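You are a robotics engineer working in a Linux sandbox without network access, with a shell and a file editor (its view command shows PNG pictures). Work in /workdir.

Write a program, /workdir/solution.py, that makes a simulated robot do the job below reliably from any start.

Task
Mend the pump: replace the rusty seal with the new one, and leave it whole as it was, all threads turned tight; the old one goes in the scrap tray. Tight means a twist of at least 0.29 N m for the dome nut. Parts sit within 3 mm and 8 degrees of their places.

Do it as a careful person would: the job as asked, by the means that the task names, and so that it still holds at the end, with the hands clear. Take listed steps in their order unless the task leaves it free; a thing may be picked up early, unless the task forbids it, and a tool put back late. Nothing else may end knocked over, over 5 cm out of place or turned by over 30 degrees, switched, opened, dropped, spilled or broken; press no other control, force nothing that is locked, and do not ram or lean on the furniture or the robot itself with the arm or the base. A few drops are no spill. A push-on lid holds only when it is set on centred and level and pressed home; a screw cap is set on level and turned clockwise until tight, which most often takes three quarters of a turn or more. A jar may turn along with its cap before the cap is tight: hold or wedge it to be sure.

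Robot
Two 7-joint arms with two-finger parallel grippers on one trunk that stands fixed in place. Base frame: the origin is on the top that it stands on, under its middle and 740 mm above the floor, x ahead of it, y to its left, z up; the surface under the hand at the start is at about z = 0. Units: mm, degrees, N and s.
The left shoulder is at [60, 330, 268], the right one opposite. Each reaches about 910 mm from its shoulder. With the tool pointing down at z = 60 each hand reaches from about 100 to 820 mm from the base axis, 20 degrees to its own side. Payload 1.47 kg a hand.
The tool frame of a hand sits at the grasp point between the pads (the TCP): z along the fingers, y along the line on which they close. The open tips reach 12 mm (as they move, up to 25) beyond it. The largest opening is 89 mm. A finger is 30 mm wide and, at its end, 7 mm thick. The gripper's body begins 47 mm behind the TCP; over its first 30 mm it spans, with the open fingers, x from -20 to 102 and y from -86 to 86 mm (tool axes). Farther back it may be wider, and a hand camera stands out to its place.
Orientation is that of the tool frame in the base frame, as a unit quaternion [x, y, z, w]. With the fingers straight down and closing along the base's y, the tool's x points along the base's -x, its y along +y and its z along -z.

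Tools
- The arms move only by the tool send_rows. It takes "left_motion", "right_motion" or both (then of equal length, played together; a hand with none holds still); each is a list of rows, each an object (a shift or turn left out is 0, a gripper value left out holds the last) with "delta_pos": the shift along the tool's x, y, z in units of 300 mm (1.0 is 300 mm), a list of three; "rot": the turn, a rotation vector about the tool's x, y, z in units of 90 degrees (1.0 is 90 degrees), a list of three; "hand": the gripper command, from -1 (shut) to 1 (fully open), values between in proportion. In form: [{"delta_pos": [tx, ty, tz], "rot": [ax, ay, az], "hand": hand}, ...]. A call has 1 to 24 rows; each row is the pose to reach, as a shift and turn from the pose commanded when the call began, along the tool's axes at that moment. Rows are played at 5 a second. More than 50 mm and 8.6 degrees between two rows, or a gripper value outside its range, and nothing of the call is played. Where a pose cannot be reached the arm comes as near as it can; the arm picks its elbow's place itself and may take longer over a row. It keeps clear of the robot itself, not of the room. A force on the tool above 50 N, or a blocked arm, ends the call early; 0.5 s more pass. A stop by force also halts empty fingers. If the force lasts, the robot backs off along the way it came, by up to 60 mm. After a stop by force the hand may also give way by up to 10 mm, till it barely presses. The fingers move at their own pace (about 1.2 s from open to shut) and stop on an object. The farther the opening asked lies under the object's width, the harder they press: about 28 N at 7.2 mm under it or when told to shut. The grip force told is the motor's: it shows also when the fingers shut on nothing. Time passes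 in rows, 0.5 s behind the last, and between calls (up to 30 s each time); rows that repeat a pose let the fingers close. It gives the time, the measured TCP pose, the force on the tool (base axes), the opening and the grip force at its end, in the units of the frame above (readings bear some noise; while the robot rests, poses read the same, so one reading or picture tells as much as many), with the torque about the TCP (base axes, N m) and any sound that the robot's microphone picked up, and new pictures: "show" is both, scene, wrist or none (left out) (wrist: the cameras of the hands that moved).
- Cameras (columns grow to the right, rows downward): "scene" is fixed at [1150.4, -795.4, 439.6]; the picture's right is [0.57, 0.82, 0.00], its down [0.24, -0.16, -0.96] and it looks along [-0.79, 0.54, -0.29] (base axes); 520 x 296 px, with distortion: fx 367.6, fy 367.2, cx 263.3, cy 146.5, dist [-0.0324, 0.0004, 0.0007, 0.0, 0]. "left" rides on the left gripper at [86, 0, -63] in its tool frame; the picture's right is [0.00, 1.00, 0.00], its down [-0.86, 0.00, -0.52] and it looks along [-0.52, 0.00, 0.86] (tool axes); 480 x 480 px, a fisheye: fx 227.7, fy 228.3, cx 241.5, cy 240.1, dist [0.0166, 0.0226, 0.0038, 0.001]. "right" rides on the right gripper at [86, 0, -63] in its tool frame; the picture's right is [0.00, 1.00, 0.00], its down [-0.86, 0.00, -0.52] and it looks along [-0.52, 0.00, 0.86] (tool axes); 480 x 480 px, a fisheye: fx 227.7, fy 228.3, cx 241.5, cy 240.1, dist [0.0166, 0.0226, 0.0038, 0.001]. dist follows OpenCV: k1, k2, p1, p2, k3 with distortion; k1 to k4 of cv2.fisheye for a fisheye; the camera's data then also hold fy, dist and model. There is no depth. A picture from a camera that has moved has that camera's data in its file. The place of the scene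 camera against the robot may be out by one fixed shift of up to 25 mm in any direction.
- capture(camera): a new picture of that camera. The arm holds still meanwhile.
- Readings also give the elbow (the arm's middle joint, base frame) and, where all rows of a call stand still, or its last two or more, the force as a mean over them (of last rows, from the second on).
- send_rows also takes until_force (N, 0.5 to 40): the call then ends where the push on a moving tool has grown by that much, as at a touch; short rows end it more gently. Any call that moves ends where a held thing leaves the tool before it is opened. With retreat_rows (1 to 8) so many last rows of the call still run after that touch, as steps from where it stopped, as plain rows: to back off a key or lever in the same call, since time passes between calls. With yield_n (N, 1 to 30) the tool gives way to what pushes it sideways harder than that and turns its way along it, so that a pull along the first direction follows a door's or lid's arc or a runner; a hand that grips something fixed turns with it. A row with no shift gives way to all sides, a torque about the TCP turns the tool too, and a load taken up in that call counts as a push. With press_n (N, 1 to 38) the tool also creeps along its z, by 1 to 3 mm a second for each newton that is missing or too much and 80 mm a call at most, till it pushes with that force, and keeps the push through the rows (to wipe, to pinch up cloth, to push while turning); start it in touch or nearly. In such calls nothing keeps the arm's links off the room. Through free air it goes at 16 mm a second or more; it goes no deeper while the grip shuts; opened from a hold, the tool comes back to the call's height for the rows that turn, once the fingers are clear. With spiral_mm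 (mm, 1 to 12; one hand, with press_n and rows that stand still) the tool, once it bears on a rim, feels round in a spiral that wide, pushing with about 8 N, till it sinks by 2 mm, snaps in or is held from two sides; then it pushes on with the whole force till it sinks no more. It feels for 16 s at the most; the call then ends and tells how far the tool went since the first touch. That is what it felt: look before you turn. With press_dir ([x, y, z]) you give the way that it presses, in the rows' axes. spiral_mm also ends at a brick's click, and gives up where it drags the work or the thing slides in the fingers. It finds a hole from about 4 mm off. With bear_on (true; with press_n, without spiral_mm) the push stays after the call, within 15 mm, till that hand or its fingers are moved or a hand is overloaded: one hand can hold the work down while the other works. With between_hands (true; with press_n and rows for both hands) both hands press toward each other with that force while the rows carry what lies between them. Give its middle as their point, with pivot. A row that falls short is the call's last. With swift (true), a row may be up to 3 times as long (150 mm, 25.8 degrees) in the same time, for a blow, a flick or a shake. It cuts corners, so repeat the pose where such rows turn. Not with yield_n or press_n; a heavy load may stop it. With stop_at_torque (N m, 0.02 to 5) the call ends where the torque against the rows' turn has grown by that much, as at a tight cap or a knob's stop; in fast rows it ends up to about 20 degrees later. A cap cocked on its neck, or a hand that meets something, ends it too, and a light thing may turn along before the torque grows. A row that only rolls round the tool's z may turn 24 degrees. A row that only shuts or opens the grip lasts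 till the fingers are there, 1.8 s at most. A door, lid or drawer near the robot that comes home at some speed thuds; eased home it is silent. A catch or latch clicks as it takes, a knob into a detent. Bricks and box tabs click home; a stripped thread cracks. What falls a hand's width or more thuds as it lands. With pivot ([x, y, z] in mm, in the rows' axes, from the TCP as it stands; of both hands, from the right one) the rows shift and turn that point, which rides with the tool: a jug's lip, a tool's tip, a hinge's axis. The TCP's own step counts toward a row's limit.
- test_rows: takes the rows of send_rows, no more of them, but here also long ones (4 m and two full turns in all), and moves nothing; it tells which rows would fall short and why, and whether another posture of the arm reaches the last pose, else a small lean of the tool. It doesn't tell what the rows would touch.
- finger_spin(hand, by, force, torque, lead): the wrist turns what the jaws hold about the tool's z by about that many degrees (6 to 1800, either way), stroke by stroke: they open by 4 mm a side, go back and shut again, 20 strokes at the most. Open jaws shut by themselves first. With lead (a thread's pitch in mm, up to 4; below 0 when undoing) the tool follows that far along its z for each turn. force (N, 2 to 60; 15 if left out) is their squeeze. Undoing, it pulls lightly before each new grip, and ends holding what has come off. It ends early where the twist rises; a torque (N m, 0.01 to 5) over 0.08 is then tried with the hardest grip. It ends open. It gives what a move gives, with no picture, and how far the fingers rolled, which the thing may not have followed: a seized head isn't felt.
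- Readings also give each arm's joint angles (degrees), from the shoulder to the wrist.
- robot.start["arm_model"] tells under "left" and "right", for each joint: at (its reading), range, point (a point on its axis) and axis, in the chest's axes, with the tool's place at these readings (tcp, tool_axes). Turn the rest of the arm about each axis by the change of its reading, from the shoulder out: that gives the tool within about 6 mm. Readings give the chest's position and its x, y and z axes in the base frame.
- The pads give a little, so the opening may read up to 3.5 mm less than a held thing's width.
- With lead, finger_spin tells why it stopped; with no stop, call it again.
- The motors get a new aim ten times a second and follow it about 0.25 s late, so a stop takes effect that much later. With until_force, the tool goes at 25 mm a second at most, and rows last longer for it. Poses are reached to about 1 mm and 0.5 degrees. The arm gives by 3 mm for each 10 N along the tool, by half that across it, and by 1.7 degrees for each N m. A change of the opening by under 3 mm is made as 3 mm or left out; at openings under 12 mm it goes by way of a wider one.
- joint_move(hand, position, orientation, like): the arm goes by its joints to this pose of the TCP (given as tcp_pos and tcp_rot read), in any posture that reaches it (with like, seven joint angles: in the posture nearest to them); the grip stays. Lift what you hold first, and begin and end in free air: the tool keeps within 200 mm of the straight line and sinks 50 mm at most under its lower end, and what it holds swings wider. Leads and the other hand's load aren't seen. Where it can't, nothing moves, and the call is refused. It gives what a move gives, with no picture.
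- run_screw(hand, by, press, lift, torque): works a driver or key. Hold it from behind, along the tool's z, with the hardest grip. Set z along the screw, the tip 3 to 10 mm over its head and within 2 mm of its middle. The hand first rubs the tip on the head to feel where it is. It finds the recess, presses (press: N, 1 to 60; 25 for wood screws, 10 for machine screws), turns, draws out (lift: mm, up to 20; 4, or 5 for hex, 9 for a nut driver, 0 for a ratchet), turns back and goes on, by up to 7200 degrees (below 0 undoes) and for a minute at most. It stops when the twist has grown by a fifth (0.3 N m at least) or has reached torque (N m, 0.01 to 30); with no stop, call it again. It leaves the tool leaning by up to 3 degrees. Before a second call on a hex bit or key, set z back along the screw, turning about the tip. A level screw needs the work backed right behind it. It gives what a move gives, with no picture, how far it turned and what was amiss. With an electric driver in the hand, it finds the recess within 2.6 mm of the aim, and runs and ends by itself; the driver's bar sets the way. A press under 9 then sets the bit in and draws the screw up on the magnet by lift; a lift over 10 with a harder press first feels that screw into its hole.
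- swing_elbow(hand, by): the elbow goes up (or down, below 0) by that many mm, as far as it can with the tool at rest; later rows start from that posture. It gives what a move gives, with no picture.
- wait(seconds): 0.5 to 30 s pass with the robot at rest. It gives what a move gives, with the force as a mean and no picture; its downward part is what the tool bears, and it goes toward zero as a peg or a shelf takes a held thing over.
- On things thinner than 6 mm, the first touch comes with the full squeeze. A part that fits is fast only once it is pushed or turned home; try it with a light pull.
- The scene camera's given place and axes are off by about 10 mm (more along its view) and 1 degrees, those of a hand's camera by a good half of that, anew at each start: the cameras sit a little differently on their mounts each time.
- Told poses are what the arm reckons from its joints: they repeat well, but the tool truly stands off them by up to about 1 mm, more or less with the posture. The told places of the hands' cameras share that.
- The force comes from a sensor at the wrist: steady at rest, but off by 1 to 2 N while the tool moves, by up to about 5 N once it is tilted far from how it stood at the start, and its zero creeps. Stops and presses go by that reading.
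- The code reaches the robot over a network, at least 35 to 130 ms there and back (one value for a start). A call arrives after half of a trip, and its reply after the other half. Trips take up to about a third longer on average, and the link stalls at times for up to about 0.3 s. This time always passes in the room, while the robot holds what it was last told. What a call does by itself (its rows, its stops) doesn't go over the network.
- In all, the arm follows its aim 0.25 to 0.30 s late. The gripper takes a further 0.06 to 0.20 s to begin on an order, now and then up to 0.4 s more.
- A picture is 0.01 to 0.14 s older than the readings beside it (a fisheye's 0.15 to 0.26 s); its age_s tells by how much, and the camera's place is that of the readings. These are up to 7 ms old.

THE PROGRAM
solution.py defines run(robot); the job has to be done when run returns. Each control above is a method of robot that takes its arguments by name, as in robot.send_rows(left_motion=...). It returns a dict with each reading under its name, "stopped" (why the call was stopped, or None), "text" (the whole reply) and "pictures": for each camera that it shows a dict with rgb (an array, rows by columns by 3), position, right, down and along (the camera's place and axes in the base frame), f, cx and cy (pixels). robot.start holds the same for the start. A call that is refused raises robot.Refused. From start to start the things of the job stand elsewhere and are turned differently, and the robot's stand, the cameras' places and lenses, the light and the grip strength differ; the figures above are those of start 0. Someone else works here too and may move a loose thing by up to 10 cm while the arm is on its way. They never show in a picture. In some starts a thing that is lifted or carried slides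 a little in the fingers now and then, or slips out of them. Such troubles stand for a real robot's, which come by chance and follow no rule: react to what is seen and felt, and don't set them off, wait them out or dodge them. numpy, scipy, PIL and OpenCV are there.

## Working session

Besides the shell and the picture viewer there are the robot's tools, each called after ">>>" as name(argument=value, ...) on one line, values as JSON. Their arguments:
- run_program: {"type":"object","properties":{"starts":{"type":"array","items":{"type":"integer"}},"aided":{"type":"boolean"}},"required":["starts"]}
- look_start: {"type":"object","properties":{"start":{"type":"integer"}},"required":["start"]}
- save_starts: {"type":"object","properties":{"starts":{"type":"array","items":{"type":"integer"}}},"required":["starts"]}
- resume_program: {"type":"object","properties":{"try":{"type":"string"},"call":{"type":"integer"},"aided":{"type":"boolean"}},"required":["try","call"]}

Start 0 reads:
t: 0.0
left_tcp_pos: [318.9, -25.3, 391.2]
left_tcp_rot: [0.0, 1.0, 0.0, 0.0]
left_force: [0.0, 0.2, -0.1]
left_ft_torque: [-0.02, 0.0, 0.0]
left_gripper_width: 88.9
left_gripper_force: 0.1
left_joint angles: [45.3, -6.3, 7.9, 96.9, 0.9, 89.3, -126.8]
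left_elbow: [68.9, 311.0, 564.9]
right_tcp_pos: [363.7, -553.5, 435.7]
right_tcp_rot: [0.0, 1.0, -0.001, 0.001]
right_force: [0.0, 0.2, 0.1]
right_ft_torque: [-0.02, 0.0, 0.0]
right_gripper_width: 88.9
right_gripper_force: 0.0
right_joint angles: [-48.9, -16.3, 9.8, 99.1, 2.8, 96.8, 140.9]
right_elbow: [45.1, -300.1, 564.0]
chest position: [0.2, 0.0, 268.1]
chest axes: [[1.0, 0.0002, 0.0], [-0.0002, 1.0, 0.0], [0.0, 0.0, 1.0]]
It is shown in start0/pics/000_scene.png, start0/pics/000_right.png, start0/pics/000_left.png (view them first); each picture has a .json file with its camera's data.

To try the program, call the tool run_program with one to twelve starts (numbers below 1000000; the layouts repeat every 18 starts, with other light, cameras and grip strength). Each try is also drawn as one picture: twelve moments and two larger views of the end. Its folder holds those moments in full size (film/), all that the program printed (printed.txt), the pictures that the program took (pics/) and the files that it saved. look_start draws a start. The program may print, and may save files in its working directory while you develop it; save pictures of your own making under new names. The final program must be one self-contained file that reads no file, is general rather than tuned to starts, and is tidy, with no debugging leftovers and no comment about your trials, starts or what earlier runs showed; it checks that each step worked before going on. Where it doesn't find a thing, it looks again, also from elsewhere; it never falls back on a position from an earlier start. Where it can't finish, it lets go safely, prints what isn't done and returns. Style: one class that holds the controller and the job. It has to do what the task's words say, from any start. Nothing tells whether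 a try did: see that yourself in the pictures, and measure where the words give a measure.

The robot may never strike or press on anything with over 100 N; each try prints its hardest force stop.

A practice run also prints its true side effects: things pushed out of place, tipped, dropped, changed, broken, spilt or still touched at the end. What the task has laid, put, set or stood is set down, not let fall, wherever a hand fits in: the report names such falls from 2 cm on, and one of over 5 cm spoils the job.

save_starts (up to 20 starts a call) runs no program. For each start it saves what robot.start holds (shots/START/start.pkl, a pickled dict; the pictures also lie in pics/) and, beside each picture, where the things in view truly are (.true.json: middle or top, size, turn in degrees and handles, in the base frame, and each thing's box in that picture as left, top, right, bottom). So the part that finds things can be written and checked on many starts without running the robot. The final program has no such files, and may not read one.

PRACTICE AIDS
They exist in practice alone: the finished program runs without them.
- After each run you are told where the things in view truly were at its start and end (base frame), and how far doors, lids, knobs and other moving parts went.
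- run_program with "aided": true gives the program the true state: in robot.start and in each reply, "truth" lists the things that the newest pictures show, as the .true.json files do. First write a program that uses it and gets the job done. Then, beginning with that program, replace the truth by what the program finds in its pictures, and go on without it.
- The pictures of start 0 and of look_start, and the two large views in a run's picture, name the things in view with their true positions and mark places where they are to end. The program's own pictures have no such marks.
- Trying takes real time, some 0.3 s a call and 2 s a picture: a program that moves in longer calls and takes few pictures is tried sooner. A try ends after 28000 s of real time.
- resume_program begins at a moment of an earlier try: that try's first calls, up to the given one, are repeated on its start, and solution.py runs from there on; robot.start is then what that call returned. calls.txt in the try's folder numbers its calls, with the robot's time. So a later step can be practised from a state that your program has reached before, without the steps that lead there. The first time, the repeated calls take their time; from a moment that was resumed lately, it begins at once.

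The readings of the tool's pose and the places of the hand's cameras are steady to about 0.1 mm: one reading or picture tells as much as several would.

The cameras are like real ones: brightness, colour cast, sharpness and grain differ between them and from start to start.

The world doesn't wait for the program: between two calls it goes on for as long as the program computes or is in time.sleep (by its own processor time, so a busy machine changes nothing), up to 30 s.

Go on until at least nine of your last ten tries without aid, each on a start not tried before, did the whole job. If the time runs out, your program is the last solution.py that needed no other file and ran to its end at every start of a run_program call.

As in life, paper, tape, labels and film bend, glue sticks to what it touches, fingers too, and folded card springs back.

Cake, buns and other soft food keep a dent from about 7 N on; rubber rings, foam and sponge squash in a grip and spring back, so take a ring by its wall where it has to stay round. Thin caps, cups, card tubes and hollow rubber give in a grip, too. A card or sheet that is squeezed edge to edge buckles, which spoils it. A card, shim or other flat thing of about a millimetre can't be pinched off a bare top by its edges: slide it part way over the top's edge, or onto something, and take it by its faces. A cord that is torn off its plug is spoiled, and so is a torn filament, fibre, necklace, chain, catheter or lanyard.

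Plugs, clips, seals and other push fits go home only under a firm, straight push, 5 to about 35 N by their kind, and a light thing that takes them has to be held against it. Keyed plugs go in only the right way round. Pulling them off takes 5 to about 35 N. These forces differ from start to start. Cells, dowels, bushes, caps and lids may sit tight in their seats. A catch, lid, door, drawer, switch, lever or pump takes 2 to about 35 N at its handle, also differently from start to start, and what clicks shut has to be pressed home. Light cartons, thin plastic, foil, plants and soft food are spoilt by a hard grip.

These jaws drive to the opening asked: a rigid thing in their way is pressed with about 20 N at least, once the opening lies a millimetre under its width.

```bash
cd /workdir; ls -laR . | head -50; cat start0/pics/*.json; nproc; python3 -c "import cv2,scipy,numpy,sys;print(cv2.__version__,scipy.__version__,numpy.__version__,sys.version)"
```

```text
.:
total 16
drwxr-xr-x  4 agent agent 4096 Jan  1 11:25 .
drwxr-xr-x 22 root  root  4096 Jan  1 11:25 ..
drwxr-xr-x  2 agent agent 4096 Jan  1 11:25 pics
drwxr-xr-x  3 agent agent 4096 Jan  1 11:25 start0

./pics:
total 8
drwxr-xr-x 2 agent agent 4096 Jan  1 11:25 .
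drwxr-xr-x 4 agent agent 4096 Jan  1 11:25 ..

./start0:
total 12
drwxr-xr-x 3 agent agent 4096 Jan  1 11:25 .
drwxr-xr-x 4 agent agent 4096 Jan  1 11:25 ..
drwxr-xr-x 2 agent agent 4096 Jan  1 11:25 pics

./start0/pics:
total 928
drwxr-xr-x 2 agent agent   4096 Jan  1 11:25 .
drwxr-xr-x 3 agent agent   4096 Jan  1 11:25 ..
-rw-r--r-- 1 agent agent    266 Jan  1  1970 000_left.json
-rw-r--r-- 1 agent agent 346876 Jan  1  1970 000_left.png
-rw-r--r-- 1 agent agent    268 Jan  1  1970 000_right.json
-rw-r--r-- 1 agent agent 324817 Jan  1  1970 000_right.png
-rw-r--r-- 1 agent agent    271 Jan  1  1970 000_scene.json
-rw-r--r-- 1 agent agent 253409 Jan  1  1970 000_scene.png
{"position": [233.2, -25.0, 454.5], "right": [0.0002, 1.0, 0.0012], "down": [0.8569, -0.0008, 0.5156], "along": [0.5156, 0.0009, -0.8569], "f": 227.7, "cx": 241.5, "cy": 240.1, "fy": 228.3, "dist": [0.0166, 0.0226, 0.0038, 0.001], "model": "fisheye", "age_s": 0.201}{"position": [277.6, -553.3, 497.7], "right": [0.0004, 1.0, -0.0009], "down": [0.8555, 0.0001, 0.5179], "along": [0.5179, -0.0011, -0.8555], "f": 227.7, "cx": 241.5, "cy": 240.1, "fy": 228.3, "dist": [0.0166, 0.0226, 0.0038, 0.001], "model": "fisheye", "age_s": 0.229}{"position": [1150.4, -795.4, 439.6], "right": [0.5669, 0.8238, 0.0], "down": [0.2377, -0.1636, -0.9575], "along": [-0.7887, 0.5428, -0.2885], "f": 367.6, "cx": 263.3, "cy": 146.5, "fy": 367.2, "dist": [-0.0324, 0.0004, 0.0007, 0.0, 0], "model": "radial", "age_s": 0.069}2
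4.12.0 1.16.1 2.3.5 3.13.15 (main, Aug  5 2026, 12:25:43) [GCC 15.3.0]
```

View /workdir/start0/pics/000_scene.png

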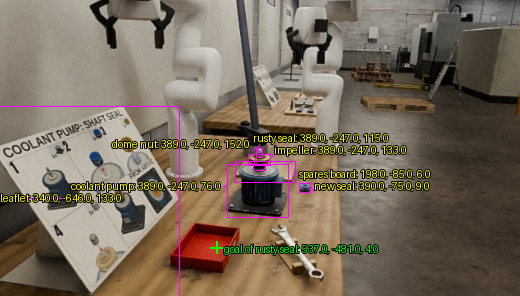

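View /workdir/start0/pics/000_right.png

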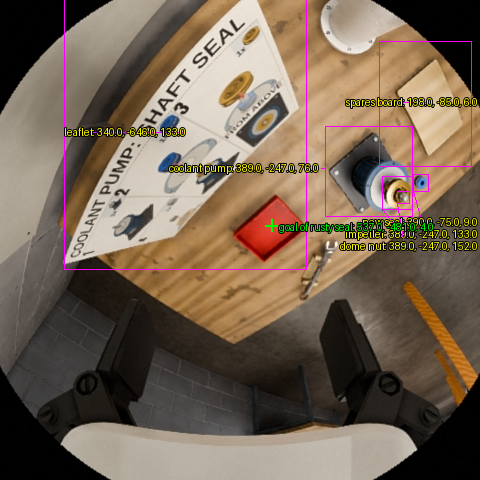

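View /workdir/start0/pics/000_left.png

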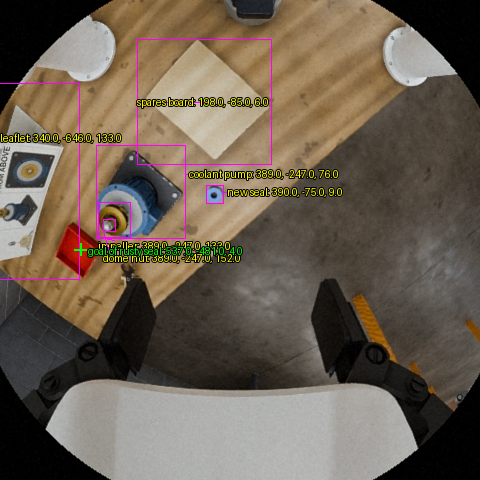

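>>> save_starts(starts=[0,1,2,3,4,5,6,7,8,9,10,11,12,13,14,15,16,17])

```text
shots/0: start.pkl, pics/000_scene.true.json, pics/000_right.true.json, pics/000_left.true.json
shots/1: start.pkl, pics/000_scene.true.json, pics/000_right.true.json, pics/000_left.true.json
shots/2: start.pkl, pics/000_scene.true.json, pics/000_right.true.json, pics/000_left.true.json
shots/3: start.pkl, pics/000_scene.true.json, pics/000_right.true.json, pics/000_left.true.json
shots/4: start.pkl, pics/000_scene.true.json, pics/000_right.true.json, pics/000_left.true.json
shots/5: start.pkl, pics/000_scene.true.json, pics/000_right.true.json, pics/000_left.true.json
shots/6: start.pkl, pics/000_scene.true.json, pics/000_right.true.json, pics/000_left.true.json
shots/7: start.pkl, pics/000_scene.true.json, pics/000_right.true.json, pics/000_left.true.json
shots/8: start.pkl, pics/000_scene.true.json, pics/000_right.true.json, pics/000_left.true.json
shots/9: start.pkl, pics/000_scene.true.json, pics/000_right.true.json, pics/000_left.true.json
shots/10: start.pkl, pics/000_scene.true.json, pics/000_right.true.json, pics/000_left.true.json
shots/11: start.pkl, pics/000_scene.true.json, pics/000_right.true.json, pics/000_left.true.json
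shots/12: start.pkl, pics/000_scene.true.json, pics/000_right.true.json, pics/000_left.true.json
shots/13: start.pkl, pics/000_scene.true.json, pics/000_right.true.json, pics/000_left.true.json
shots/14: start.pkl, pics/000_scene.true.json, pics/000_right.true.json, pics/000_left.true.json
shots/15: start.pkl, pics/000_scene.true.json, pics/000_right.true.json, pics/000_left.true.json
shots/16: start.pkl, pics/000_scene.true.json, pics/000_right.true.json, pics/000_left.true.json
shots/17: start.pkl, pics/000_scene.true.json, pics/000_right.true.json, pics/000_left.true.json
```

```bash
cd /workdir; ls shots/0 shots/0/pics; for c in scene left right; do cat shots/0/pics/000_$c.true.json; echo; done; python3 -c "
import pickle
d=pickle.load(open('shots/0/start.pkl','rb'))
for k,v in d.items():
    if k=='pictures':
        for c,p in v.items(): print(c,{a:(b if a!='rgb' else b.shape) for a,b in p.items()})
    else: print(k,v)
"
```

```text
shots/0:
pics
start.pkl

shots/0/pics:
000_left.json
000_left.png
000_left.true.json
000_right.json
000_right.png
000_right.true.json
000_scene.json
000_scene.png
000_scene.true.json
{"time_s": 0.0, "things": [{"name": "new seal", "centre": [390.0, -75.0, 9.0], "size": [33.0, 33.0, 18.0], "yaw": -23.0, "tilt": 0, "foot_top_z": [0.0, 18.0], "box": [299, 183, 310, 192]}, {"name": "impeller", "centre": [389.0, -247.0, 133.0], "size": [56.0, 56.0, 18.0], "yaw": 135.0, "tilt": 0, "foot_top_z": [124.0, 142.0], "box": [248, 154, 270, 165]}, {"name": "dome nut", "centre": [389.0, -247.0, 152.0], "size": [20.0, 17.0, 20.0], "yaw": 135.0, "tilt": 0, "foot_top_z": [142.0, 162.0], "box": [256, 148, 262, 157]}, {"name": "rusty seal", "centre": [389.0, -247.0, 115.0], "size": [33.0, 33.0, 18.0], "yaw": 135.0, "tilt": 0, "foot_top_z": [106.0, 124.0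], "box": [253, 165, 265, 170]}, {"name": "scrap tray", "top": [537.0, -481.0, 4.0], "size": [128.0, 98.0], "yaw": 135.0}, {"name": "leaflet", "centre": [340.0, -646.0, 133.0], "size": [420.0, 193.0, 265.0], "yaw": 136.0, "tilt": 0, "foot_top_z": [0.0, 265.0], "box": [-3, 106, 179, 296]}, {"name": "spares board", "centre": [198.0, -85.0, 6.0], "size": [150.0, 190.0, 12.0], "yaw": 135.0, "tilt": 0, "foot_top_z": [0.0, 12.0], "box": [235, 161, 295, 182]}, {"name": "coolant pump", "centre": [389.0, -247.0, 76.0], "size": [150.0, 150.0, 152.0], "yaw": 135.0, "tilt": 0, "foot_top_z": [0.0, 152.0], "box": [227, 164, 288, 217]}]}
{"time_s": 0.0, "things": [{"name": "new seal", "centre": [390.0, -75.0, 9.0], "size": [33.0, 33.0, 18.0], "yaw": -23.0, "tilt": 0, "foot_top_z": [0.0, 18.0], "box": [206, 185, 223, 203]}, {"name": "impeller", "centre": [389.0, -247.0, 133.0], "size": [56.0, 56.0, 18.0], "yaw": 135.0, "tilt": 0, "foot_top_z": [124.0, 142.0], "box": [98, 202, 130, 237]}, {"name": "dome nut", "centre": [389.0, -247.0, 152.0], "size": [20.0, 17.0, 20.0], "yaw": 135.0, "tilt": 0, "foot_top_z": [142.0, 162.0], "box": [103, 219, 115, 231]}, {"name": "rusty seal", "centre": [389.0, -247.0, 115.0], "size": [33.0, 33.0, 18.0], "yaw": 135.0, "tilt": 0, "foot_top_z": [106.0, 124.0]}, {"name": "scrap tray", "top": [537.0, -481.0, 4.0], "size": [128.0, 98.0], "yaw": 135.0}, {"name": "leaflet", "centre": [340.0, -646.0, 133.0], "size": [420.0, 193.0, 265.0], "yaw": 136.0, "tilt": 0, "foot_top_z": [0.0, 265.0], "box": [-34, 83, 79, 279]}, {"name": "spares board", "centre": [198.0, -85.0, 6.0], "size": [150.0, 190.0, 12.0], "yaw": 135.0, "tilt": 0, "foot_top_z": [0.0, 12.0], "box": [137, 39, 271, 164]}, {"name": "coolant pump", "centre": [389.0, -247.0, 76.0], "size": [150.0, 150.0, 152.0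], "yaw": 135.0, "tilt": 0, "foot_top_z": [0.0, 152.0], "box": [96, 145, 185, 238]}]}
{"time_s": 0.0, "things": [{"name": "new seal", "centre": [390.0, -75.0, 9.0], "size": [33.0, 33.0, 18.0], "yaw": -23.0, "tilt": 0, "foot_top_z": [0.0, 18.0], "box": [413, 174, 428, 191]}, {"name": "impeller", "centre": [389.0, -247.0, 133.0], "size": [56.0, 56.0, 18.0], "yaw": 135.0, "tilt": 0, "foot_top_z": [124.0, 142.0], "box": [382, 176, 412, 209]}, {"name": "dome nut", "centre": [389.0, -247.0, 152.0], "size": [20.0, 17.0, 20.0], "yaw": 135.0, "tilt": 0, "foot_top_z": [142.0, 162.0], "box": [397, 191, 409, 203]}, {"name": "rusty seal", "centre": [389.0, -247.0, 115.0], "size": [33.0, 33.0, 18.0], "yaw": 135.0, "tilt": 0, "foot_top_z": [106.0, 124.0]}, {"name": "scrap tray", "top": [537.0, -481.0, 4.0], "size": [128.0, 98.0], "yaw": 135.0}, {"name": "leaflet", "centre": [340.0, -646.0, 133.0], "size": [420.0, 193.0, 265.0], "yaw": 136.0, "tilt": 0, "foot_top_z": [0.0, 265.0], "box": [64, -7, 306, 269]}, {"name": "spares board", "centre": [198.0, -85.0, 6.0], "size": [150.0, 190.0, 12.0], "yaw": 135.0, "tilt": 0, "foot_top_z": [0.0, 12.0], "box": [379, 41, 471, 166]}, {"name": "coolant pump", "centre": [389.0, -247.0, 76.0], "size": [150.0, 150.0, 152.0], "yaw": 135.0, "tilt": 0, "foot_top_z": [0.0, 152.0], "box": [325, 126, 412, 216]}]}
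stopped None
text t: 0.0
left_tcp_pos: [318.9, -25.3, 391.2]
left_tcp_rot: [0.0, 1.0, 0.0, 0.0]
left_force: [0.0, 0.2, -0.1]
left_ft_torque: [-0.02, 0.0, 0.0]
left_gripper_width: 88.9
left_gripper_force: 0.1
left_joint angles: [45.3, -6.3, 7.9, 96.9, 0.9, 89.3, -126.8]
left_elbow: [68.9, 311.0, 564.9]
right_tcp_pos: [363.7, -553.5, 435.7]
right_tcp_rot: [0.0, 1.0, -0.001, 0.001]
right_force: [0.0, 0.2, 0.1]
right_ft_torque: [-0.02, 0.0, 0.0]
right_gripper_width: 88.9
right_gripper_force: 0.0
right_joint angles: [-48.9, -16.3, 9.8, 99.1, 2.8, 96.8, 140.9]
right_elbow: [45.1, -300.1, 564.0]
chest position: [0.2, 0.0, 268.1]
chest axes: [[1.0, 0.0002, 0.0], [-0.0002, 1.0, 0.0], [0.0, 0.0, 1.0]]
t 0.0
left_tcp_pos [318.9, -25.3, 391.2]
left_tcp_rot [0.0, 1.0, 0.0, 0.0]
left_force [0.0, 0.2, -0.1]
left_ft_torque [-0.02, 0.0, 0.0]
left_gripper_width 88.9
left_gripper_force 0.1
left_joint angles [45.3, -6.3, 7.9, 96.9, 0.9, 89.3, -126.8]
left_elbow [68.9, 311.0, 564.9]
right_tcp_pos [363.7, -553.5, 435.7]
right_tcp_rot [0.0, 1.0, -0.001, 0.001]
right_force [0.0, 0.2, 0.1]
right_ft_torque [-0.02, 0.0, 0.0]
right_gripper_width 88.9
right_gripper_force 0.0
right_joint angles [-48.9, -16.3, 9.8, 99.1, 2.8, 96.8, 140.9]
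right_elbow [45.1, -300.1, 564.0]
chest position [0.2, 0.0, 268.1]
chest axes [[1.0, 0.0002, 0.0], [-0.0002, 1.0, 0.0], [0.0, 0.0, 1.0]]
scene {'position': array([1150.4, -795.4,  439.6]), 'right': array([0.5669, 0.8238, 0.    ]), 'down': array([ 0.2377, -0.1636, -0.9575]), 'along': array([-0.7887,  0.5428, -0.2885]), 'f': 367.6, 'cx': 263.3, 'cy': 146.5, 'fy': 367.2, 'dist': array([-0.0324,  0.0004,  0.0007,  0.    ,  0.    ]), 'model': 'radial', 'age_s': 0.069, 'rgb': (296, 520, 3)}
right {'position': array([ 277.6, -553.3,  497.7]), 'right': array([ 4.e-04,  1.e+00, -9.e-04]), 'down': array([8.555e-01, 1.000e-04, 5.179e-01]), 'along': array([ 0.5179, -0.0011, -0.8555]), 'f': 227.7, 'cx': 241.5, 'cy': 240.1, 'fy': 228.3, 'dist': array([0.0166, 0.0226, 0.0038, 0.001 ]), 'model': 'fisheye', 'age_s': 0.229, 'rgb': (480, 480, 3)}
left {'position': array([233.2, -25. , 454.5]), 'right': array([2.0e-04, 1.0e+00, 1.2e-03]), 'down': array([ 8.569e-01, -8.000e-04,  5.156e-01]), 'along': array([ 0.5156,  0.0009, -0.8569]), 'f': 227.7, 'cx': 241.5, 'cy': 240.1, 'fy': 228.3, 'dist': array([0.0166, 0.0226, 0.0038, 0.001 ]), 'model': 'fisheye', 'age_s': 0.201, 'rgb': (480, 480, 3)}
arm_model {'left': {'at': [45.33, -6.29, 7.92, 96.93, 0.87, 89.32, -126.79], 'range': [[-175.0, 175.0], [-116.0, 118.0], [-175.0, 175.0], [-3.0, 181.0], [-175.0, 175.0], [-95.0, 178.0], [-175.0, 175.0]], 'point': [[60.0, 330.0, 0.0], [60.0, 330.0, 0.0], [37.4, 352.8, 291.3], [68.6, 311.0, 297.0], [273.4, 35.3, 370.3], [273.4, 35.3, 370.3], [318.9, -25.5, 273.3]], 'axis': [[0.0, 0.0, -1.0], [0.7112, 0.703, 0.0], [0.0771, -0.078, -0.994], [0.8007, 0.5989, 0.0151], [-0.5991, 0.8006, 0.0121], [0.8006, 0.5991, -0.0002], [0.0003, -0.0001, 1.0]], 'slides': [False, False, False, False, False, False, False], 'tcp':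 [318.9, -25.5, 123.5], 'tool_axes': [[-1.0, -0.0004, 0.0003], [-0.0004, 1.0, 0.0001], [-0.0003, 0.0001, -1.0]]}, 'right': {'at': [-48.86, -16.31, 9.83, 99.07, 2.76, 96.82, 140.9], 'range': [[-175.0, 175.0], [-116.0, 118.0], [-175.0, 175.0], [-3.0, 181.0], [-175.0, 175.0], [-95.0, 178.0], [-175.0, 175.0]], 'point': [[60.0, -330.0, 0.0], [60.0, -330.0, 0.0], [5.9, -268.0, 281.2], [45.3, -299.5, 295.8], [304.2, -505.0, 414.3], [304.2, -505.0, 414.3], [363.4, -553.1, 317.6]], 'axis': [[0.0, 0.0, 1.0], [0.7531, 0.6579, 0.0], [-0.1847, 0.2115, 0.9598], [0.6343, 0.7716, -0.0479], [0.7704, -0.6258, 0.1219], [0.6305, 0.7762, -0.0001], [0.0023, -0.002, -1.0]], 'slides': [False, False, False, False, False, False, False], 'tcp': [363.8, -553.4, 167.8], 'tool_axes': [[-1.0, -0.0003, -0.0023], [-0.0003, 1.0, -0.002], [0.0023, -0.002, -1.0]]}}
```

```bash
cd /workdir; python3 -c "
import pickle,json,numpy as np
from PIL import Image
for s in range(18):
    d=pickle.load(open(f'shots/{s}/start.pkl','rb'))
    T={}
    for c in ['scene','left','right']:
        for t in json.load(open(f'shots/{s}/pics/000_{c}.true.json'))['things']: T[t['name']]=t
    print(s,'L',d['left_tcp_pos'],d['left_tcp_rot'],'R',d['right_tcp_pos'],d['right_tcp_rot'],d['chest position'], 'scene',d['pictures']['scene']['position'])
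    for n,t in T.items(): print('    ',n,t.get('centre',t.get('top')),t['size'],t['yaw'],t.get('foot_top_z'))
"
python3 -c "
import pickle,numpy as np,cv2
for g in range(3):
    rows=[]
    for s in range(g*6,g*6+6):
        d=pickle.load(open(f'/workdir/shots/{s}/start.pkl','rb'))
        p=d['pictures']
        sc=np.zeros((480,520,3),np.uint8); h,w=p['scene']['rgb'].shape[:2]; sc[:min(h,480),:min(w,520)]=p['scene']['rgb'][:480,:520]
        rows.append(np.hstack([sc,p['left']['rgb'],p['right']['rgb']]))
    cv2.imwrite(f'/workdir/ov{g}a.png',np.vstack(rows[:3])[...,::-1])
    cv2.imwrite(f'/workdir/ov{g}b.png',np.vstack(rows[3:])[...,::-1])
"
```

```text
0 L [318.9, -25.3, 391.2] [0.0, 1.0, 0.0, 0.0] R [363.7, -553.5, 435.7] [0.0, 1.0, -0.001, 0.001] [0.2, 0.0, 268.1] scene [1150.4 -795.4  439.6]
     new seal [390.0, -75.0, 9.0] [33.0, 33.0, 18.0] -23.0 [0.0, 18.0]
     impeller [389.0, -247.0, 133.0] [56.0, 56.0, 18.0] 135.0 [124.0, 142.0]
     dome nut [389.0, -247.0, 152.0] [20.0, 17.0, 20.0] 135.0 [142.0, 162.0]
     rusty seal [389.0, -247.0, 115.0] [33.0, 33.0, 18.0] 135.0 [106.0, 124.0]
     scrap tray [537.0, -481.0, 4.0] [128.0, 98.0] 135.0 None
     leaflet [340.0, -646.0, 133.0] [420.0, 193.0, 265.0] 136.0 [0.0, 265.0]
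     spares board [198.0, -85.0, 6.0] [150.0, 190.0, 12.0] 135.0 [0.0, 12.0]
     coolant pump [389.0, -247.0, 76.0] [150.0, 150.0, 152.0] 135.0 [0.0, 152.0]
1 L [385.6, -67.8, 316.5] [0.0, 1.0, 0.0, 0.0] R [358.7, -515.9, 409.0] [0.0, 1.0, 0.0, 0.0] [-0.0, 0.1, 268.0] scene [1294.3 -464.7  571.4]
     new seal [319.0, 9.0, 9.0] [33.0, 33.0, 18.0] -69.0 [0.0, 18.0]
     impeller [389.0, -247.0, 133.0] [56.0, 56.0, 18.0] 135.0 [124.0, 142.0]
     dome nut [389.0, -247.0, 152.0] [20.0, 17.0, 20.0] 135.0 [142.0, 162.0]
     rusty seal [389.0, -247.0, 115.0] [33.0, 33.0, 18.0] 135.0 [106.0, 124.0]
     scrap tray [537.0, -481.0, 14.0] [140.0, 110.0, 28.0] 135.0 [0.0, 28.0]
     coolant pump [389.0, -247.0, 76.0] [150.0, 150.0, 152.0] 135.0 [0.0, 152.0]
     spares board [198.0, -85.0, 6.0] [150.0, 190.0, 12.0] 135.0 [0.0, 12.0]
     leaflet [405.0, -719.0, 133.0] [420.0, 193.0, 265.0] 152.0 [0.0, 265.0]
2 L [391.4, -0.1, 414.2] [0.0, 1.0, 0.001, -0.001] R [347.3, -409.9, 409.8] [0.0, 1.0, 0.0, 0.0] [-0.1, 0.0, 267.9] scene [1162.9 -637.2  514.2]
     new seal [186.0, -186.0, 21.0] [33.0, 33.0, 18.0] 50.0 [12.0, 30.0]
     impeller [389.0, -247.0, 133.0] [56.0, 56.0, 18.0] 135.0 [124.0, 142.0]
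     dome nut [389.0, -247.0, 152.0] [20.0, 17.0, 20.0] 135.0 [142.0, 162.0]
     rusty seal [389.0, -247.0, 115.0] [33.0, 33.0, 18.0] 135.0 [106.0, 124.0]
     scrap tray [537.0, -481.0, 4.0] [128.0, 98.0] 135.0 None
     coolant pump [389.0, -247.0, 76.0] [150.0, 150.0, 152.0] 135.0 [0.0, 152.0]
     leaflet [300.0, -663.0, 133.0] [420.0, 193.0, 265.0] 136.0 [0.0, 265.0]
3 L [319.6, -24.1, 415.3] [0.0, 1.0, 0.0, 0.001] R [324.3, -463.6, 373.6] [0.0, 1.0, 0.001, 0.0] [-0.0, -0.2, 268.0] scene [1348.8 -502.4  379.9]
     new seal [366.0, 30.0, 21.0] [33.0, 33.0, 18.0] -177.0 [12.0, 30.0]
     impeller [389.0, -247.0, 133.0] [56.0, 56.0, 18.0] 135.0 [124.0, 142.0]
     dome nut [389.0, -247.0, 152.0] [20.0, 17.0, 20.0] 135.0 [142.0, 162.0]
     rusty seal [389.0, -247.0, 115.0] [33.0, 33.0, 18.0] 135.0 [106.0, 124.0]
     scrap tray [537.0, -481.0, 14.0] [140.0, 110.0, 28.0] 135.0 [0.0, 28.0]
     leaflet [334.0, -604.0, 133.0] [420.0, 193.0, 265.0] 123.0 [0.0, 265.0]
     coolant pump [389.0, -247.0, 76.0] [150.0, 150.0, 152.0] 135.0 [0.0, 152.0]
     spares board [294.0, -24.0, 6.0] [150.0, 190.0, 12.0] 138.0 [0.0, 12.0]
4 L [314.6, -59.7, 398.0] [0.0, 1.0, 0.0, 0.0] R [392.9, -495.1, 370.2] [0.0, 1.0, 0.001, 0.0] [0.0, -0.0, 267.8] scene [1298.4 -471.   402.5]
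     new seal [274.0, 6.0, 21.0] [33.0, 33.0, 18.0] 98.0 [12.0, 30.0]
     impeller [318.0, -177.0, 133.0] [56.0, 56.0, 18.0] 135.0 [124.0, 142.0]
     dome nut [318.0, -177.0, 152.0] [20.0, 17.0, 20.0] 135.0 [142.0, 162.0]
     rusty seal [318.0, -177.0, 115.0] [33.0, 33.0, 18.0] 135.0 [106.0, 124.0]
     scrap tray [467.0, -410.0, 14.0] [140.0, 110.0, 28.0] 135.0 [0.0, 28.0]
     leaflet [342.0, -612.0, 133.0] [420.0, 193.0, 265.0] 134.0 [0.0, 265.0]
     coolant pump [318.0, -177.0, 76.0] [150.0, 150.0, 152.0] 135.0 [0.0, 152.0]
     spares board [223.0, 15.0, 6.0] [150.0, 190.0, 12.0] 152.0 [0.0, 12.0]
     pump spanner [542.0, -326.0, 25.0] [215.0, 39.0, 11.0] 123.0 [18.0, 31.0]
     spanner rest [542.0, -326.0, 11.0] [100.0, 50.0, 22.0] 123.0 [0.0, 22.0]
5 L [390.1, -35.6, 316.2] [0.0, 1.0, 0.0, 0.0] R [400.7, -446.6, 441.1] [-0.002, 1.0, -0.002, -0.002] [-0.2, -0.0, 267.8] scene [200.7 850.8 392.7]
     new seal [171.0, -171.0, 9.0] [33.0, 33.0, 18.0] 151.0 [0.0, 18.0]
     impeller [389.0, -247.0, 133.0] [56.0, 56.0, 18.0] 135.0 [124.0, 142.0]
     dome nut [389.0, -247.0, 152.0] [20.0, 17.0, 20.0] 135.0 [142.0, 162.0]
     rusty seal [389.0, -247.0, 115.0] [33.0, 33.0, 18.0] 135.0 [106.0, 124.0]
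     scrap tray [537.0, -481.0, 4.0] [128.0, 98.0] 135.0 None
     coolant pump [389.0, -247.0, 76.0] [150.0, 150.0, 152.0] 135.0 [0.0, 152.0]
     spares board [204.0, -60.0, 6.0] [150.0, 190.0, 12.0] 104.0 [0.0, 12.0]
     leaflet [361.0, -630.0, 133.0] [420.0, 193.0, 265.0] 144.0 [0.0, 265.0]
6 L [319.8, -5.4, 445.7] [0.0, 1.0, 0.0, 0.0] R [336.1, -409.5, 358.8] [-0.001, 1.0, 0.0, 0.0] [-0.1, 0.1, 268.0] scene [1159.7 -601.9  438.8]
     new seal [351.0, -122.0, 9.0] [33.0, 33.0, 18.0] -168.0 [0.0, 18.0]
     impeller [389.0, -247.0, 133.0] [56.0, 56.0, 18.0] 135.0 [124.0, 142.0]
     dome nut [389.0, -247.0, 152.0] [20.0, 17.0, 20.0] 135.0 [142.0, 162.0]
     rusty seal [389.0, -247.0, 115.0] [33.0, 33.0, 18.0] 135.0 [106.0, 124.0]
     scrap tray [537.0, -481.0, 14.0] [140.0, 110.0, 28.0] 135.0 [0.0, 28.0]
     leaflet [319.0, -596.0, 133.0] [420.0, 193.0, 265.0] 144.0 [0.0, 265.0]
     coolant pump [389.0, -247.0, 76.0] [150.0, 150.0, 152.0] 135.0 [0.0, 152.0]
7 L [317.7, -42.9, 402.3] [0.0, 1.0, 0.0, 0.0] R [351.0, -530.0, 356.6] [0.0, 1.0, 0.0, 0.0] [0.1, 0.1, 267.9] scene [1295.4 -521.6  457.7]
     new seal [276.0, -90.0, 15.0] [33.0, 33.0, 18.0] -29.0 [-1.0, 32.0]
     impeller [389.0, -247.0, 133.0] [56.0, 56.0, 18.0] 135.0 [124.0, 142.0]
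     dome nut [389.0, -247.0, 152.0] [20.0, 17.0, 20.0] 135.0 [142.0, 162.0]
     rusty seal [389.0, -247.0, 115.0] [33.0, 33.0, 18.0] 135.0 [106.0, 124.0]
     scrap tray [537.0, -481.0, 14.0] [140.0, 110.0, 28.0] 135.0 [0.0, 28.0]
     leaflet [434.0, -691.0, 133.0] [420.0, 193.0, 265.0] 142.0 [0.0, 265.0]
     coolant pump [389.0, -247.0, 76.0] [150.0, 150.0, 152.0] 135.0 [0.0, 152.0]
     spares board [188.0, -63.0, 6.0] [150.0, 190.0, 12.0] 146.0 [0.0, 12.0]
8 L [391.3, -16.7, 379.6] [0.0, 1.0, 0.0, 0.0] R [415.6, -472.1, 442.1] [0.0, 1.0, 0.001, -0.001] [0.0, -0.1, 268.1] scene [1281.5 -485.1  525.4]
     new seal [303.0, 52.0, 21.0] [33.0, 33.0, 18.0] -41.0 [12.0, 30.0]
     impeller [389.0, -247.0, 133.0] [56.0, 56.0, 18.0] 135.0 [124.0, 142.0]
     dome nut [389.0, -247.0, 152.0] [20.0, 17.0, 20.0] 135.0 [142.0, 162.0]
     rusty seal [389.0, -247.0, 115.0] [33.0, 33.0, 18.0] 135.0 [106.0, 124.0]
     scrap tray [537.0, -481.0, 4.0] [128.0, 98.0] 135.0 None
     spares board [266.0, 8.0, 6.0] [150.0, 190.0, 12.0] 130.0 [0.0, 12.0]
     coolant pump [389.0, -247.0, 76.0] [150.0, 150.0, 152.0] 135.0 [0.0, 152.0]
     leaflet [260.0, -650.0, 133.0] [420.0, 193.0, 265.0] 128.0 [0.0, 265.0]
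9 L [391.3, -11.8, 402.2] [0.0, 1.0, 0.0, 0.0] R [433.7, -478.7, 392.0] [0.0, 1.0, 0.0, 0.0] [0.0, 0.1, 267.8] scene [1222.7 -688.   440. ]
     new seal [284.0, 77.0, 21.0] [33.0, 33.0, 18.0] -75.0 [12.0, 30.0]
     impeller [389.0, -247.0, 133.0] [56.0, 56.0, 18.0] 135.0 [124.0, 142.0]
     dome nut [389.0, -247.0, 152.0] [20.0, 17.0, 20.0] 135.0 [142.0, 162.0]
     rusty seal [389.0, -247.0, 115.0] [33.0, 33.0, 18.0] 135.0 [106.0, 124.0]
     scrap tray [537.0, -481.0, 14.0] [140.0, 110.0, 28.0] 135.0 [0.0, 28.0]
     leaflet [321.0, -676.0, 133.0] [420.0, 193.0, 265.0] 141.0 [0.0, 265.0]
     spares board [260.0, 10.0, 6.0] [150.0, 190.0, 12.0] 113.0 [0.0, 12.0]
     coolant pump [389.0, -247.0, 76.0] [150.0, 150.0, 152.0] 135.0 [0.0, 152.0]
     pump spanner [627.0, -333.0, 25.0] [215.0, 39.0, 11.0] 145.0 [18.0, 31.0]
10 L [386.1, -65.2, 344.3] [0.0, 1.0, 0.0, 0.0] R [351.4, -536.0, 371.2] [0.001, 1.0, 0.001, 0.0] [-0.1, 0.1, 268.1] scene [644.7 440.1 416.6]
     new seal [230.0, -191.0, 9.0] [33.0, 33.0, 18.0] -110.0 [0.0, 18.0]
     impeller [389.0, -247.0, 133.0] [56.0, 56.0, 18.0] 135.0 [124.0, 142.0]
     dome nut [389.0, -247.0, 152.0] [20.0, 17.0, 20.0] 135.0 [142.0, 162.0]
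     rusty seal [389.0, -247.0, 115.0] [33.0, 33.0, 18.0] 135.0 [106.0, 124.0]
     scrap tray [537.0, -481.0, 14.0] [140.0, 110.0, 28.0] 135.0 [0.0, 28.0]
     leaflet [294.0, -578.0, 133.0] [420.0, 193.0, 265.0] 114.0 [0.0, 265.0]
     coolant pump [389.0, -247.0, 76.0] [150.0, 150.0, 152.0] 135.0 [0.0, 152.0]
     spares board [154.0, -112.0, 6.0] [150.0, 190.0, 12.0] 164.0 [0.0, 12.0]
11 L [388.6, -49.2, 316.5] [0.0, 1.0, 0.0, 0.001] R [318.3, -429.2, 397.0] [0.0, 1.0, 0.0, -0.001] [-0.0, 0.1, 268.1] scene [1230.7 -505.3  338.6]
     new seal [374.0, -104.0, 9.0] [33.0, 33.0, 18.0] 35.0 [0.0, 18.0]
     impeller [389.0, -247.0, 133.0] [56.0, 56.0, 18.0] 135.0 [124.0, 142.0]
     dome nut [389.0, -247.0, 152.0] [20.0, 17.0, 20.0] 135.0 [142.0, 162.0]
     rusty seal [389.0, -247.0, 115.0] [33.0, 33.0, 18.0] 135.0 [106.0, 124.0]
     scrap tray [537.0, -481.0, 14.0] [140.0, 110.0, 28.0] 135.0 [0.0, 28.0]
     coolant pump [389.0, -247.0, 76.0] [150.0, 150.0, 152.0] 135.0 [0.0, 152.0]
     leaflet [318.0, -593.0, 133.0] [420.0, 193.0, 265.0] 146.0 [0.0, 265.0]
     spares board [198.0, -85.0, 6.0] [150.0, 190.0, 12.0] 135.0 [0.0, 12.0]
     pump spanner [573.0, -264.0, 25.0] [215.0, 39.0, 11.0] 136.0 [18.0, 31.0]
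     spanner rest [573.0, -264.0, 11.0] [100.0, 50.0, 22.0] 136.0 [0.0, 22.0]
12 L [320.6, -4.6, 440.1] [0.0, 1.0, 0.0, -0.001] R [424.3, -506.9, 367.6] [0.0, 1.0, 0.0, -0.001] [-0.1, 0.2, 268.1] scene [1204.8 -382.3  484.2]
     new seal [252.0, -164.0, 15.0] [33.0, 33.0, 18.0] -161.0 [-3.0, 33.0]
     impeller [389.0, -247.0, 133.0] [56.0, 56.0, 18.0] 135.0 [124.0, 142.0]
     dome nut [389.0, -247.0, 152.0] [20.0, 17.0, 20.0] 135.0 [142.0, 162.0]
     rusty seal [389.0, -247.0, 115.0] [33.0, 33.0, 18.0] 135.0 [106.0, 124.0]
     scrap tray [537.0, -481.0, 14.0] [140.0, 110.0, 28.0] 135.0 [0.0, 28.0]
     leaflet [334.0, -588.0, 133.0] [420.0, 193.0, 265.0] 140.0 [0.0, 265.0]
     pump spanner [573.0, -349.0, 25.0] [215.0, 39.0, 11.0] 145.0 [18.0, 31.0]
     coolant pump [389.0, -247.0, 76.0] [150.0, 150.0, 152.0] 135.0 [0.0, 152.0]
     spanner rest [573.0, -349.0, 11.0] [100.0, 50.0, 22.0] 145.0 [0.0, 22.0]
13 L [388.3, -50.4, 316.6] [0.0, 1.0, 0.0, 0.0] R [355.0, -413.0, 432.1] [0.001, 1.0, 0.0, -0.001] [-0.0, 0.0, 268.1] scene [1219.1 -670.2  482.4]
     new seal [361.0, -50.0, 9.0] [33.0, 33.0, 18.0] -6.0 [0.0, 18.0]
     impeller [354.0, -212.0, 133.0] [56.0, 56.0, 18.0] 135.0 [124.0, 142.0]
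     dome nut [354.0, -212.0, 152.0] [20.0, 17.0, 20.0] 135.0 [142.0, 162.0]
     rusty seal [354.0, -212.0, 115.0] [33.0, 33.0, 18.0] 135.0 [106.0, 124.0]
     scrap tray [502.0, -445.0, 14.0] [140.0, 110.0, 28.0] 135.0 [0.0, 28.0]
     coolant pump [354.0, -212.0, 76.0] [150.0, 150.0, 152.0] 135.0 [0.0, 152.0]
     spares board [163.0, -49.0, 6.0] [150.0, 190.0, 12.0] 135.0 [0.0, 12.0]
     leaflet [308.0, -615.0, 133.0] [420.0, 193.0, 265.0] 123.0 [0.0, 265.0]
     pump spanner [542.0, -316.0, 25.0] [215.0, 39.0, 11.0] 122.0 [18.0, 31.0]
     spanner rest [542.0, -316.0, 11.0] [100.0, 50.0, 22.0] 122.0 [0.0, 22.0]
14 L [390.4, -29.5, 316.1] [0.0, 1.0, 0.0, -0.001] R [411.4, -477.9, 416.2] [-0.001, 1.0, -0.001, 0.001] [0.0, -0.0, 268.0] scene [635.5 833.8 524.6]
     new seal [252.0, -117.0, 16.0] [33.0, 33.0, 18.0] -22.0 [-1.0, 33.0]
     impeller [389.0, -247.0, 133.0] [56.0, 56.0, 18.0] 135.0 [124.0, 142.0]
     dome nut [389.0, -247.0, 152.0] [20.0, 17.0, 20.0] 135.0 [142.0, 162.0]
     rusty seal [389.0, -247.0, 115.0] [33.0, 33.0, 18.0] 135.0 [106.0, 124.0]
     scrap tray [537.0, -481.0, 14.0] [140.0, 110.0, 28.0] 135.0 [0.0, 28.0]
     coolant pump [389.0, -247.0, 76.0] [150.0, 150.0, 152.0] 135.0 [0.0, 152.0]
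     leaflet [343.0, -634.0, 133.0] [420.0, 193.0, 265.0] 123.0 [0.0, 265.0]
     spares board [139.0, -135.0, 6.0] [150.0, 190.0, 12.0] 148.0 [0.0, 12.0]
15 L [390.5, -28.5, 316.1] [0.0, 1.0, 0.0, 0.0] R [402.7, -419.9, 428.0] [0.0, 1.0, 0.0, -0.001] [-0.0, 0.0, 268.0] scene [1297.7 -362.7  556.2]
     new seal [345.0, -41.0, 9.0] [33.0, 33.0, 18.0] -152.0 [0.0, 18.0]
     impeller [389.0, -247.0, 133.0] [56.0, 56.0, 18.0] 135.0 [124.0, 142.0]
     dome nut [389.0, -247.0, 152.0] [20.0, 17.0, 20.0] 135.0 [142.0, 162.0]
     rusty seal [389.0, -247.0, 115.0] [33.0, 33.0, 18.0] 135.0 [106.0, 124.0]
     scrap tray [537.0, -481.0, 14.0] [140.0, 110.0, 28.0] 135.0 [0.0, 28.0]
     coolant pump [389.0, -247.0, 76.0] [150.0, 150.0, 152.0] 135.0 [0.0, 152.0]
     spares board [198.0, -85.0, 6.0] [150.0, 190.0, 12.0] 135.0 [0.0, 12.0]
     leaflet [377.0, -641.0, 133.0] [420.0, 193.0, 265.0] 140.0 [0.0, 265.0]
     pump spanner [608.0, -296.0, 25.0] [215.0, 39.0, 11.0] 134.0 [18.0, 31.0]
16 L [391.2, -0.7, 411.1] [0.001, 1.0, 0.0, 0.0] R [374.7, -405.6, 417.0] [-0.002, 1.0, -0.001, 0.0] [0.0, -0.0, 267.9] scene [1243.4 -321.   460.2]
     new seal [326.0, -35.0, 9.0] [33.0, 33.0, 18.0] -175.0 [0.0, 18.0]
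     impeller [389.0, -247.0, 133.0] [56.0, 56.0, 18.0] 135.0 [124.0, 142.0]
     dome nut [389.0, -247.0, 152.0] [20.0, 17.0, 20.0] 135.0 [142.0, 162.0]
     rusty seal [389.0, -247.0, 115.0] [33.0, 33.0, 18.0] 135.0 [106.0, 124.0]
     scrap tray [537.0, -481.0, 14.0] [140.0, 110.0, 28.0] 135.0 [0.0, 28.0]
     leaflet [320.0, -619.0, 133.0] [420.0, 193.0, 265.0] 152.0 [0.0, 265.0]
     coolant pump [389.0, -247.0, 76.0] [150.0, 150.0, 152.0] 135.0 [0.0, 152.0]
17 L [391.4, -11.9, 419.4] [0.0, 1.0, 0.0, 0.0] R [314.4, -438.7, 421.8] [0.0, 1.0, 0.0, 0.0] [0.1, 0.0, 267.9] scene [1284.5 -411.   470.7]
     new seal [223.0, 26.0, 21.0] [33.0, 33.0, 18.0] -165.0 [12.0, 30.0]
     impeller [389.0, -247.0, 133.0] [56.0, 56.0, 18.0] 135.0 [124.0, 142.0]
     dome nut [389.0, -247.0, 152.0] [20.0, 17.0, 20.0] 135.0 [142.0, 162.0]
     rusty seal [389.0, -247.0, 115.0] [33.0, 33.0, 18.0] 135.0 [106.0, 124.0]
     scrap tray [537.0, -481.0, 4.0] [128.0, 98.0] 135.0 None
     leaflet [359.0, -631.0, 133.0] [420.0, 193.0, 265.0] 139.0 [0.0, 265.0]
     coolant pump [389.0, -247.0, 76.0] [150.0, 150.0, 152.0] 135.0 [0.0, 152.0]
     spares board [216.0, -29.0, 6.0] [150.0, 190.0, 12.0] 115.0 [0.0, 12.0]
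```

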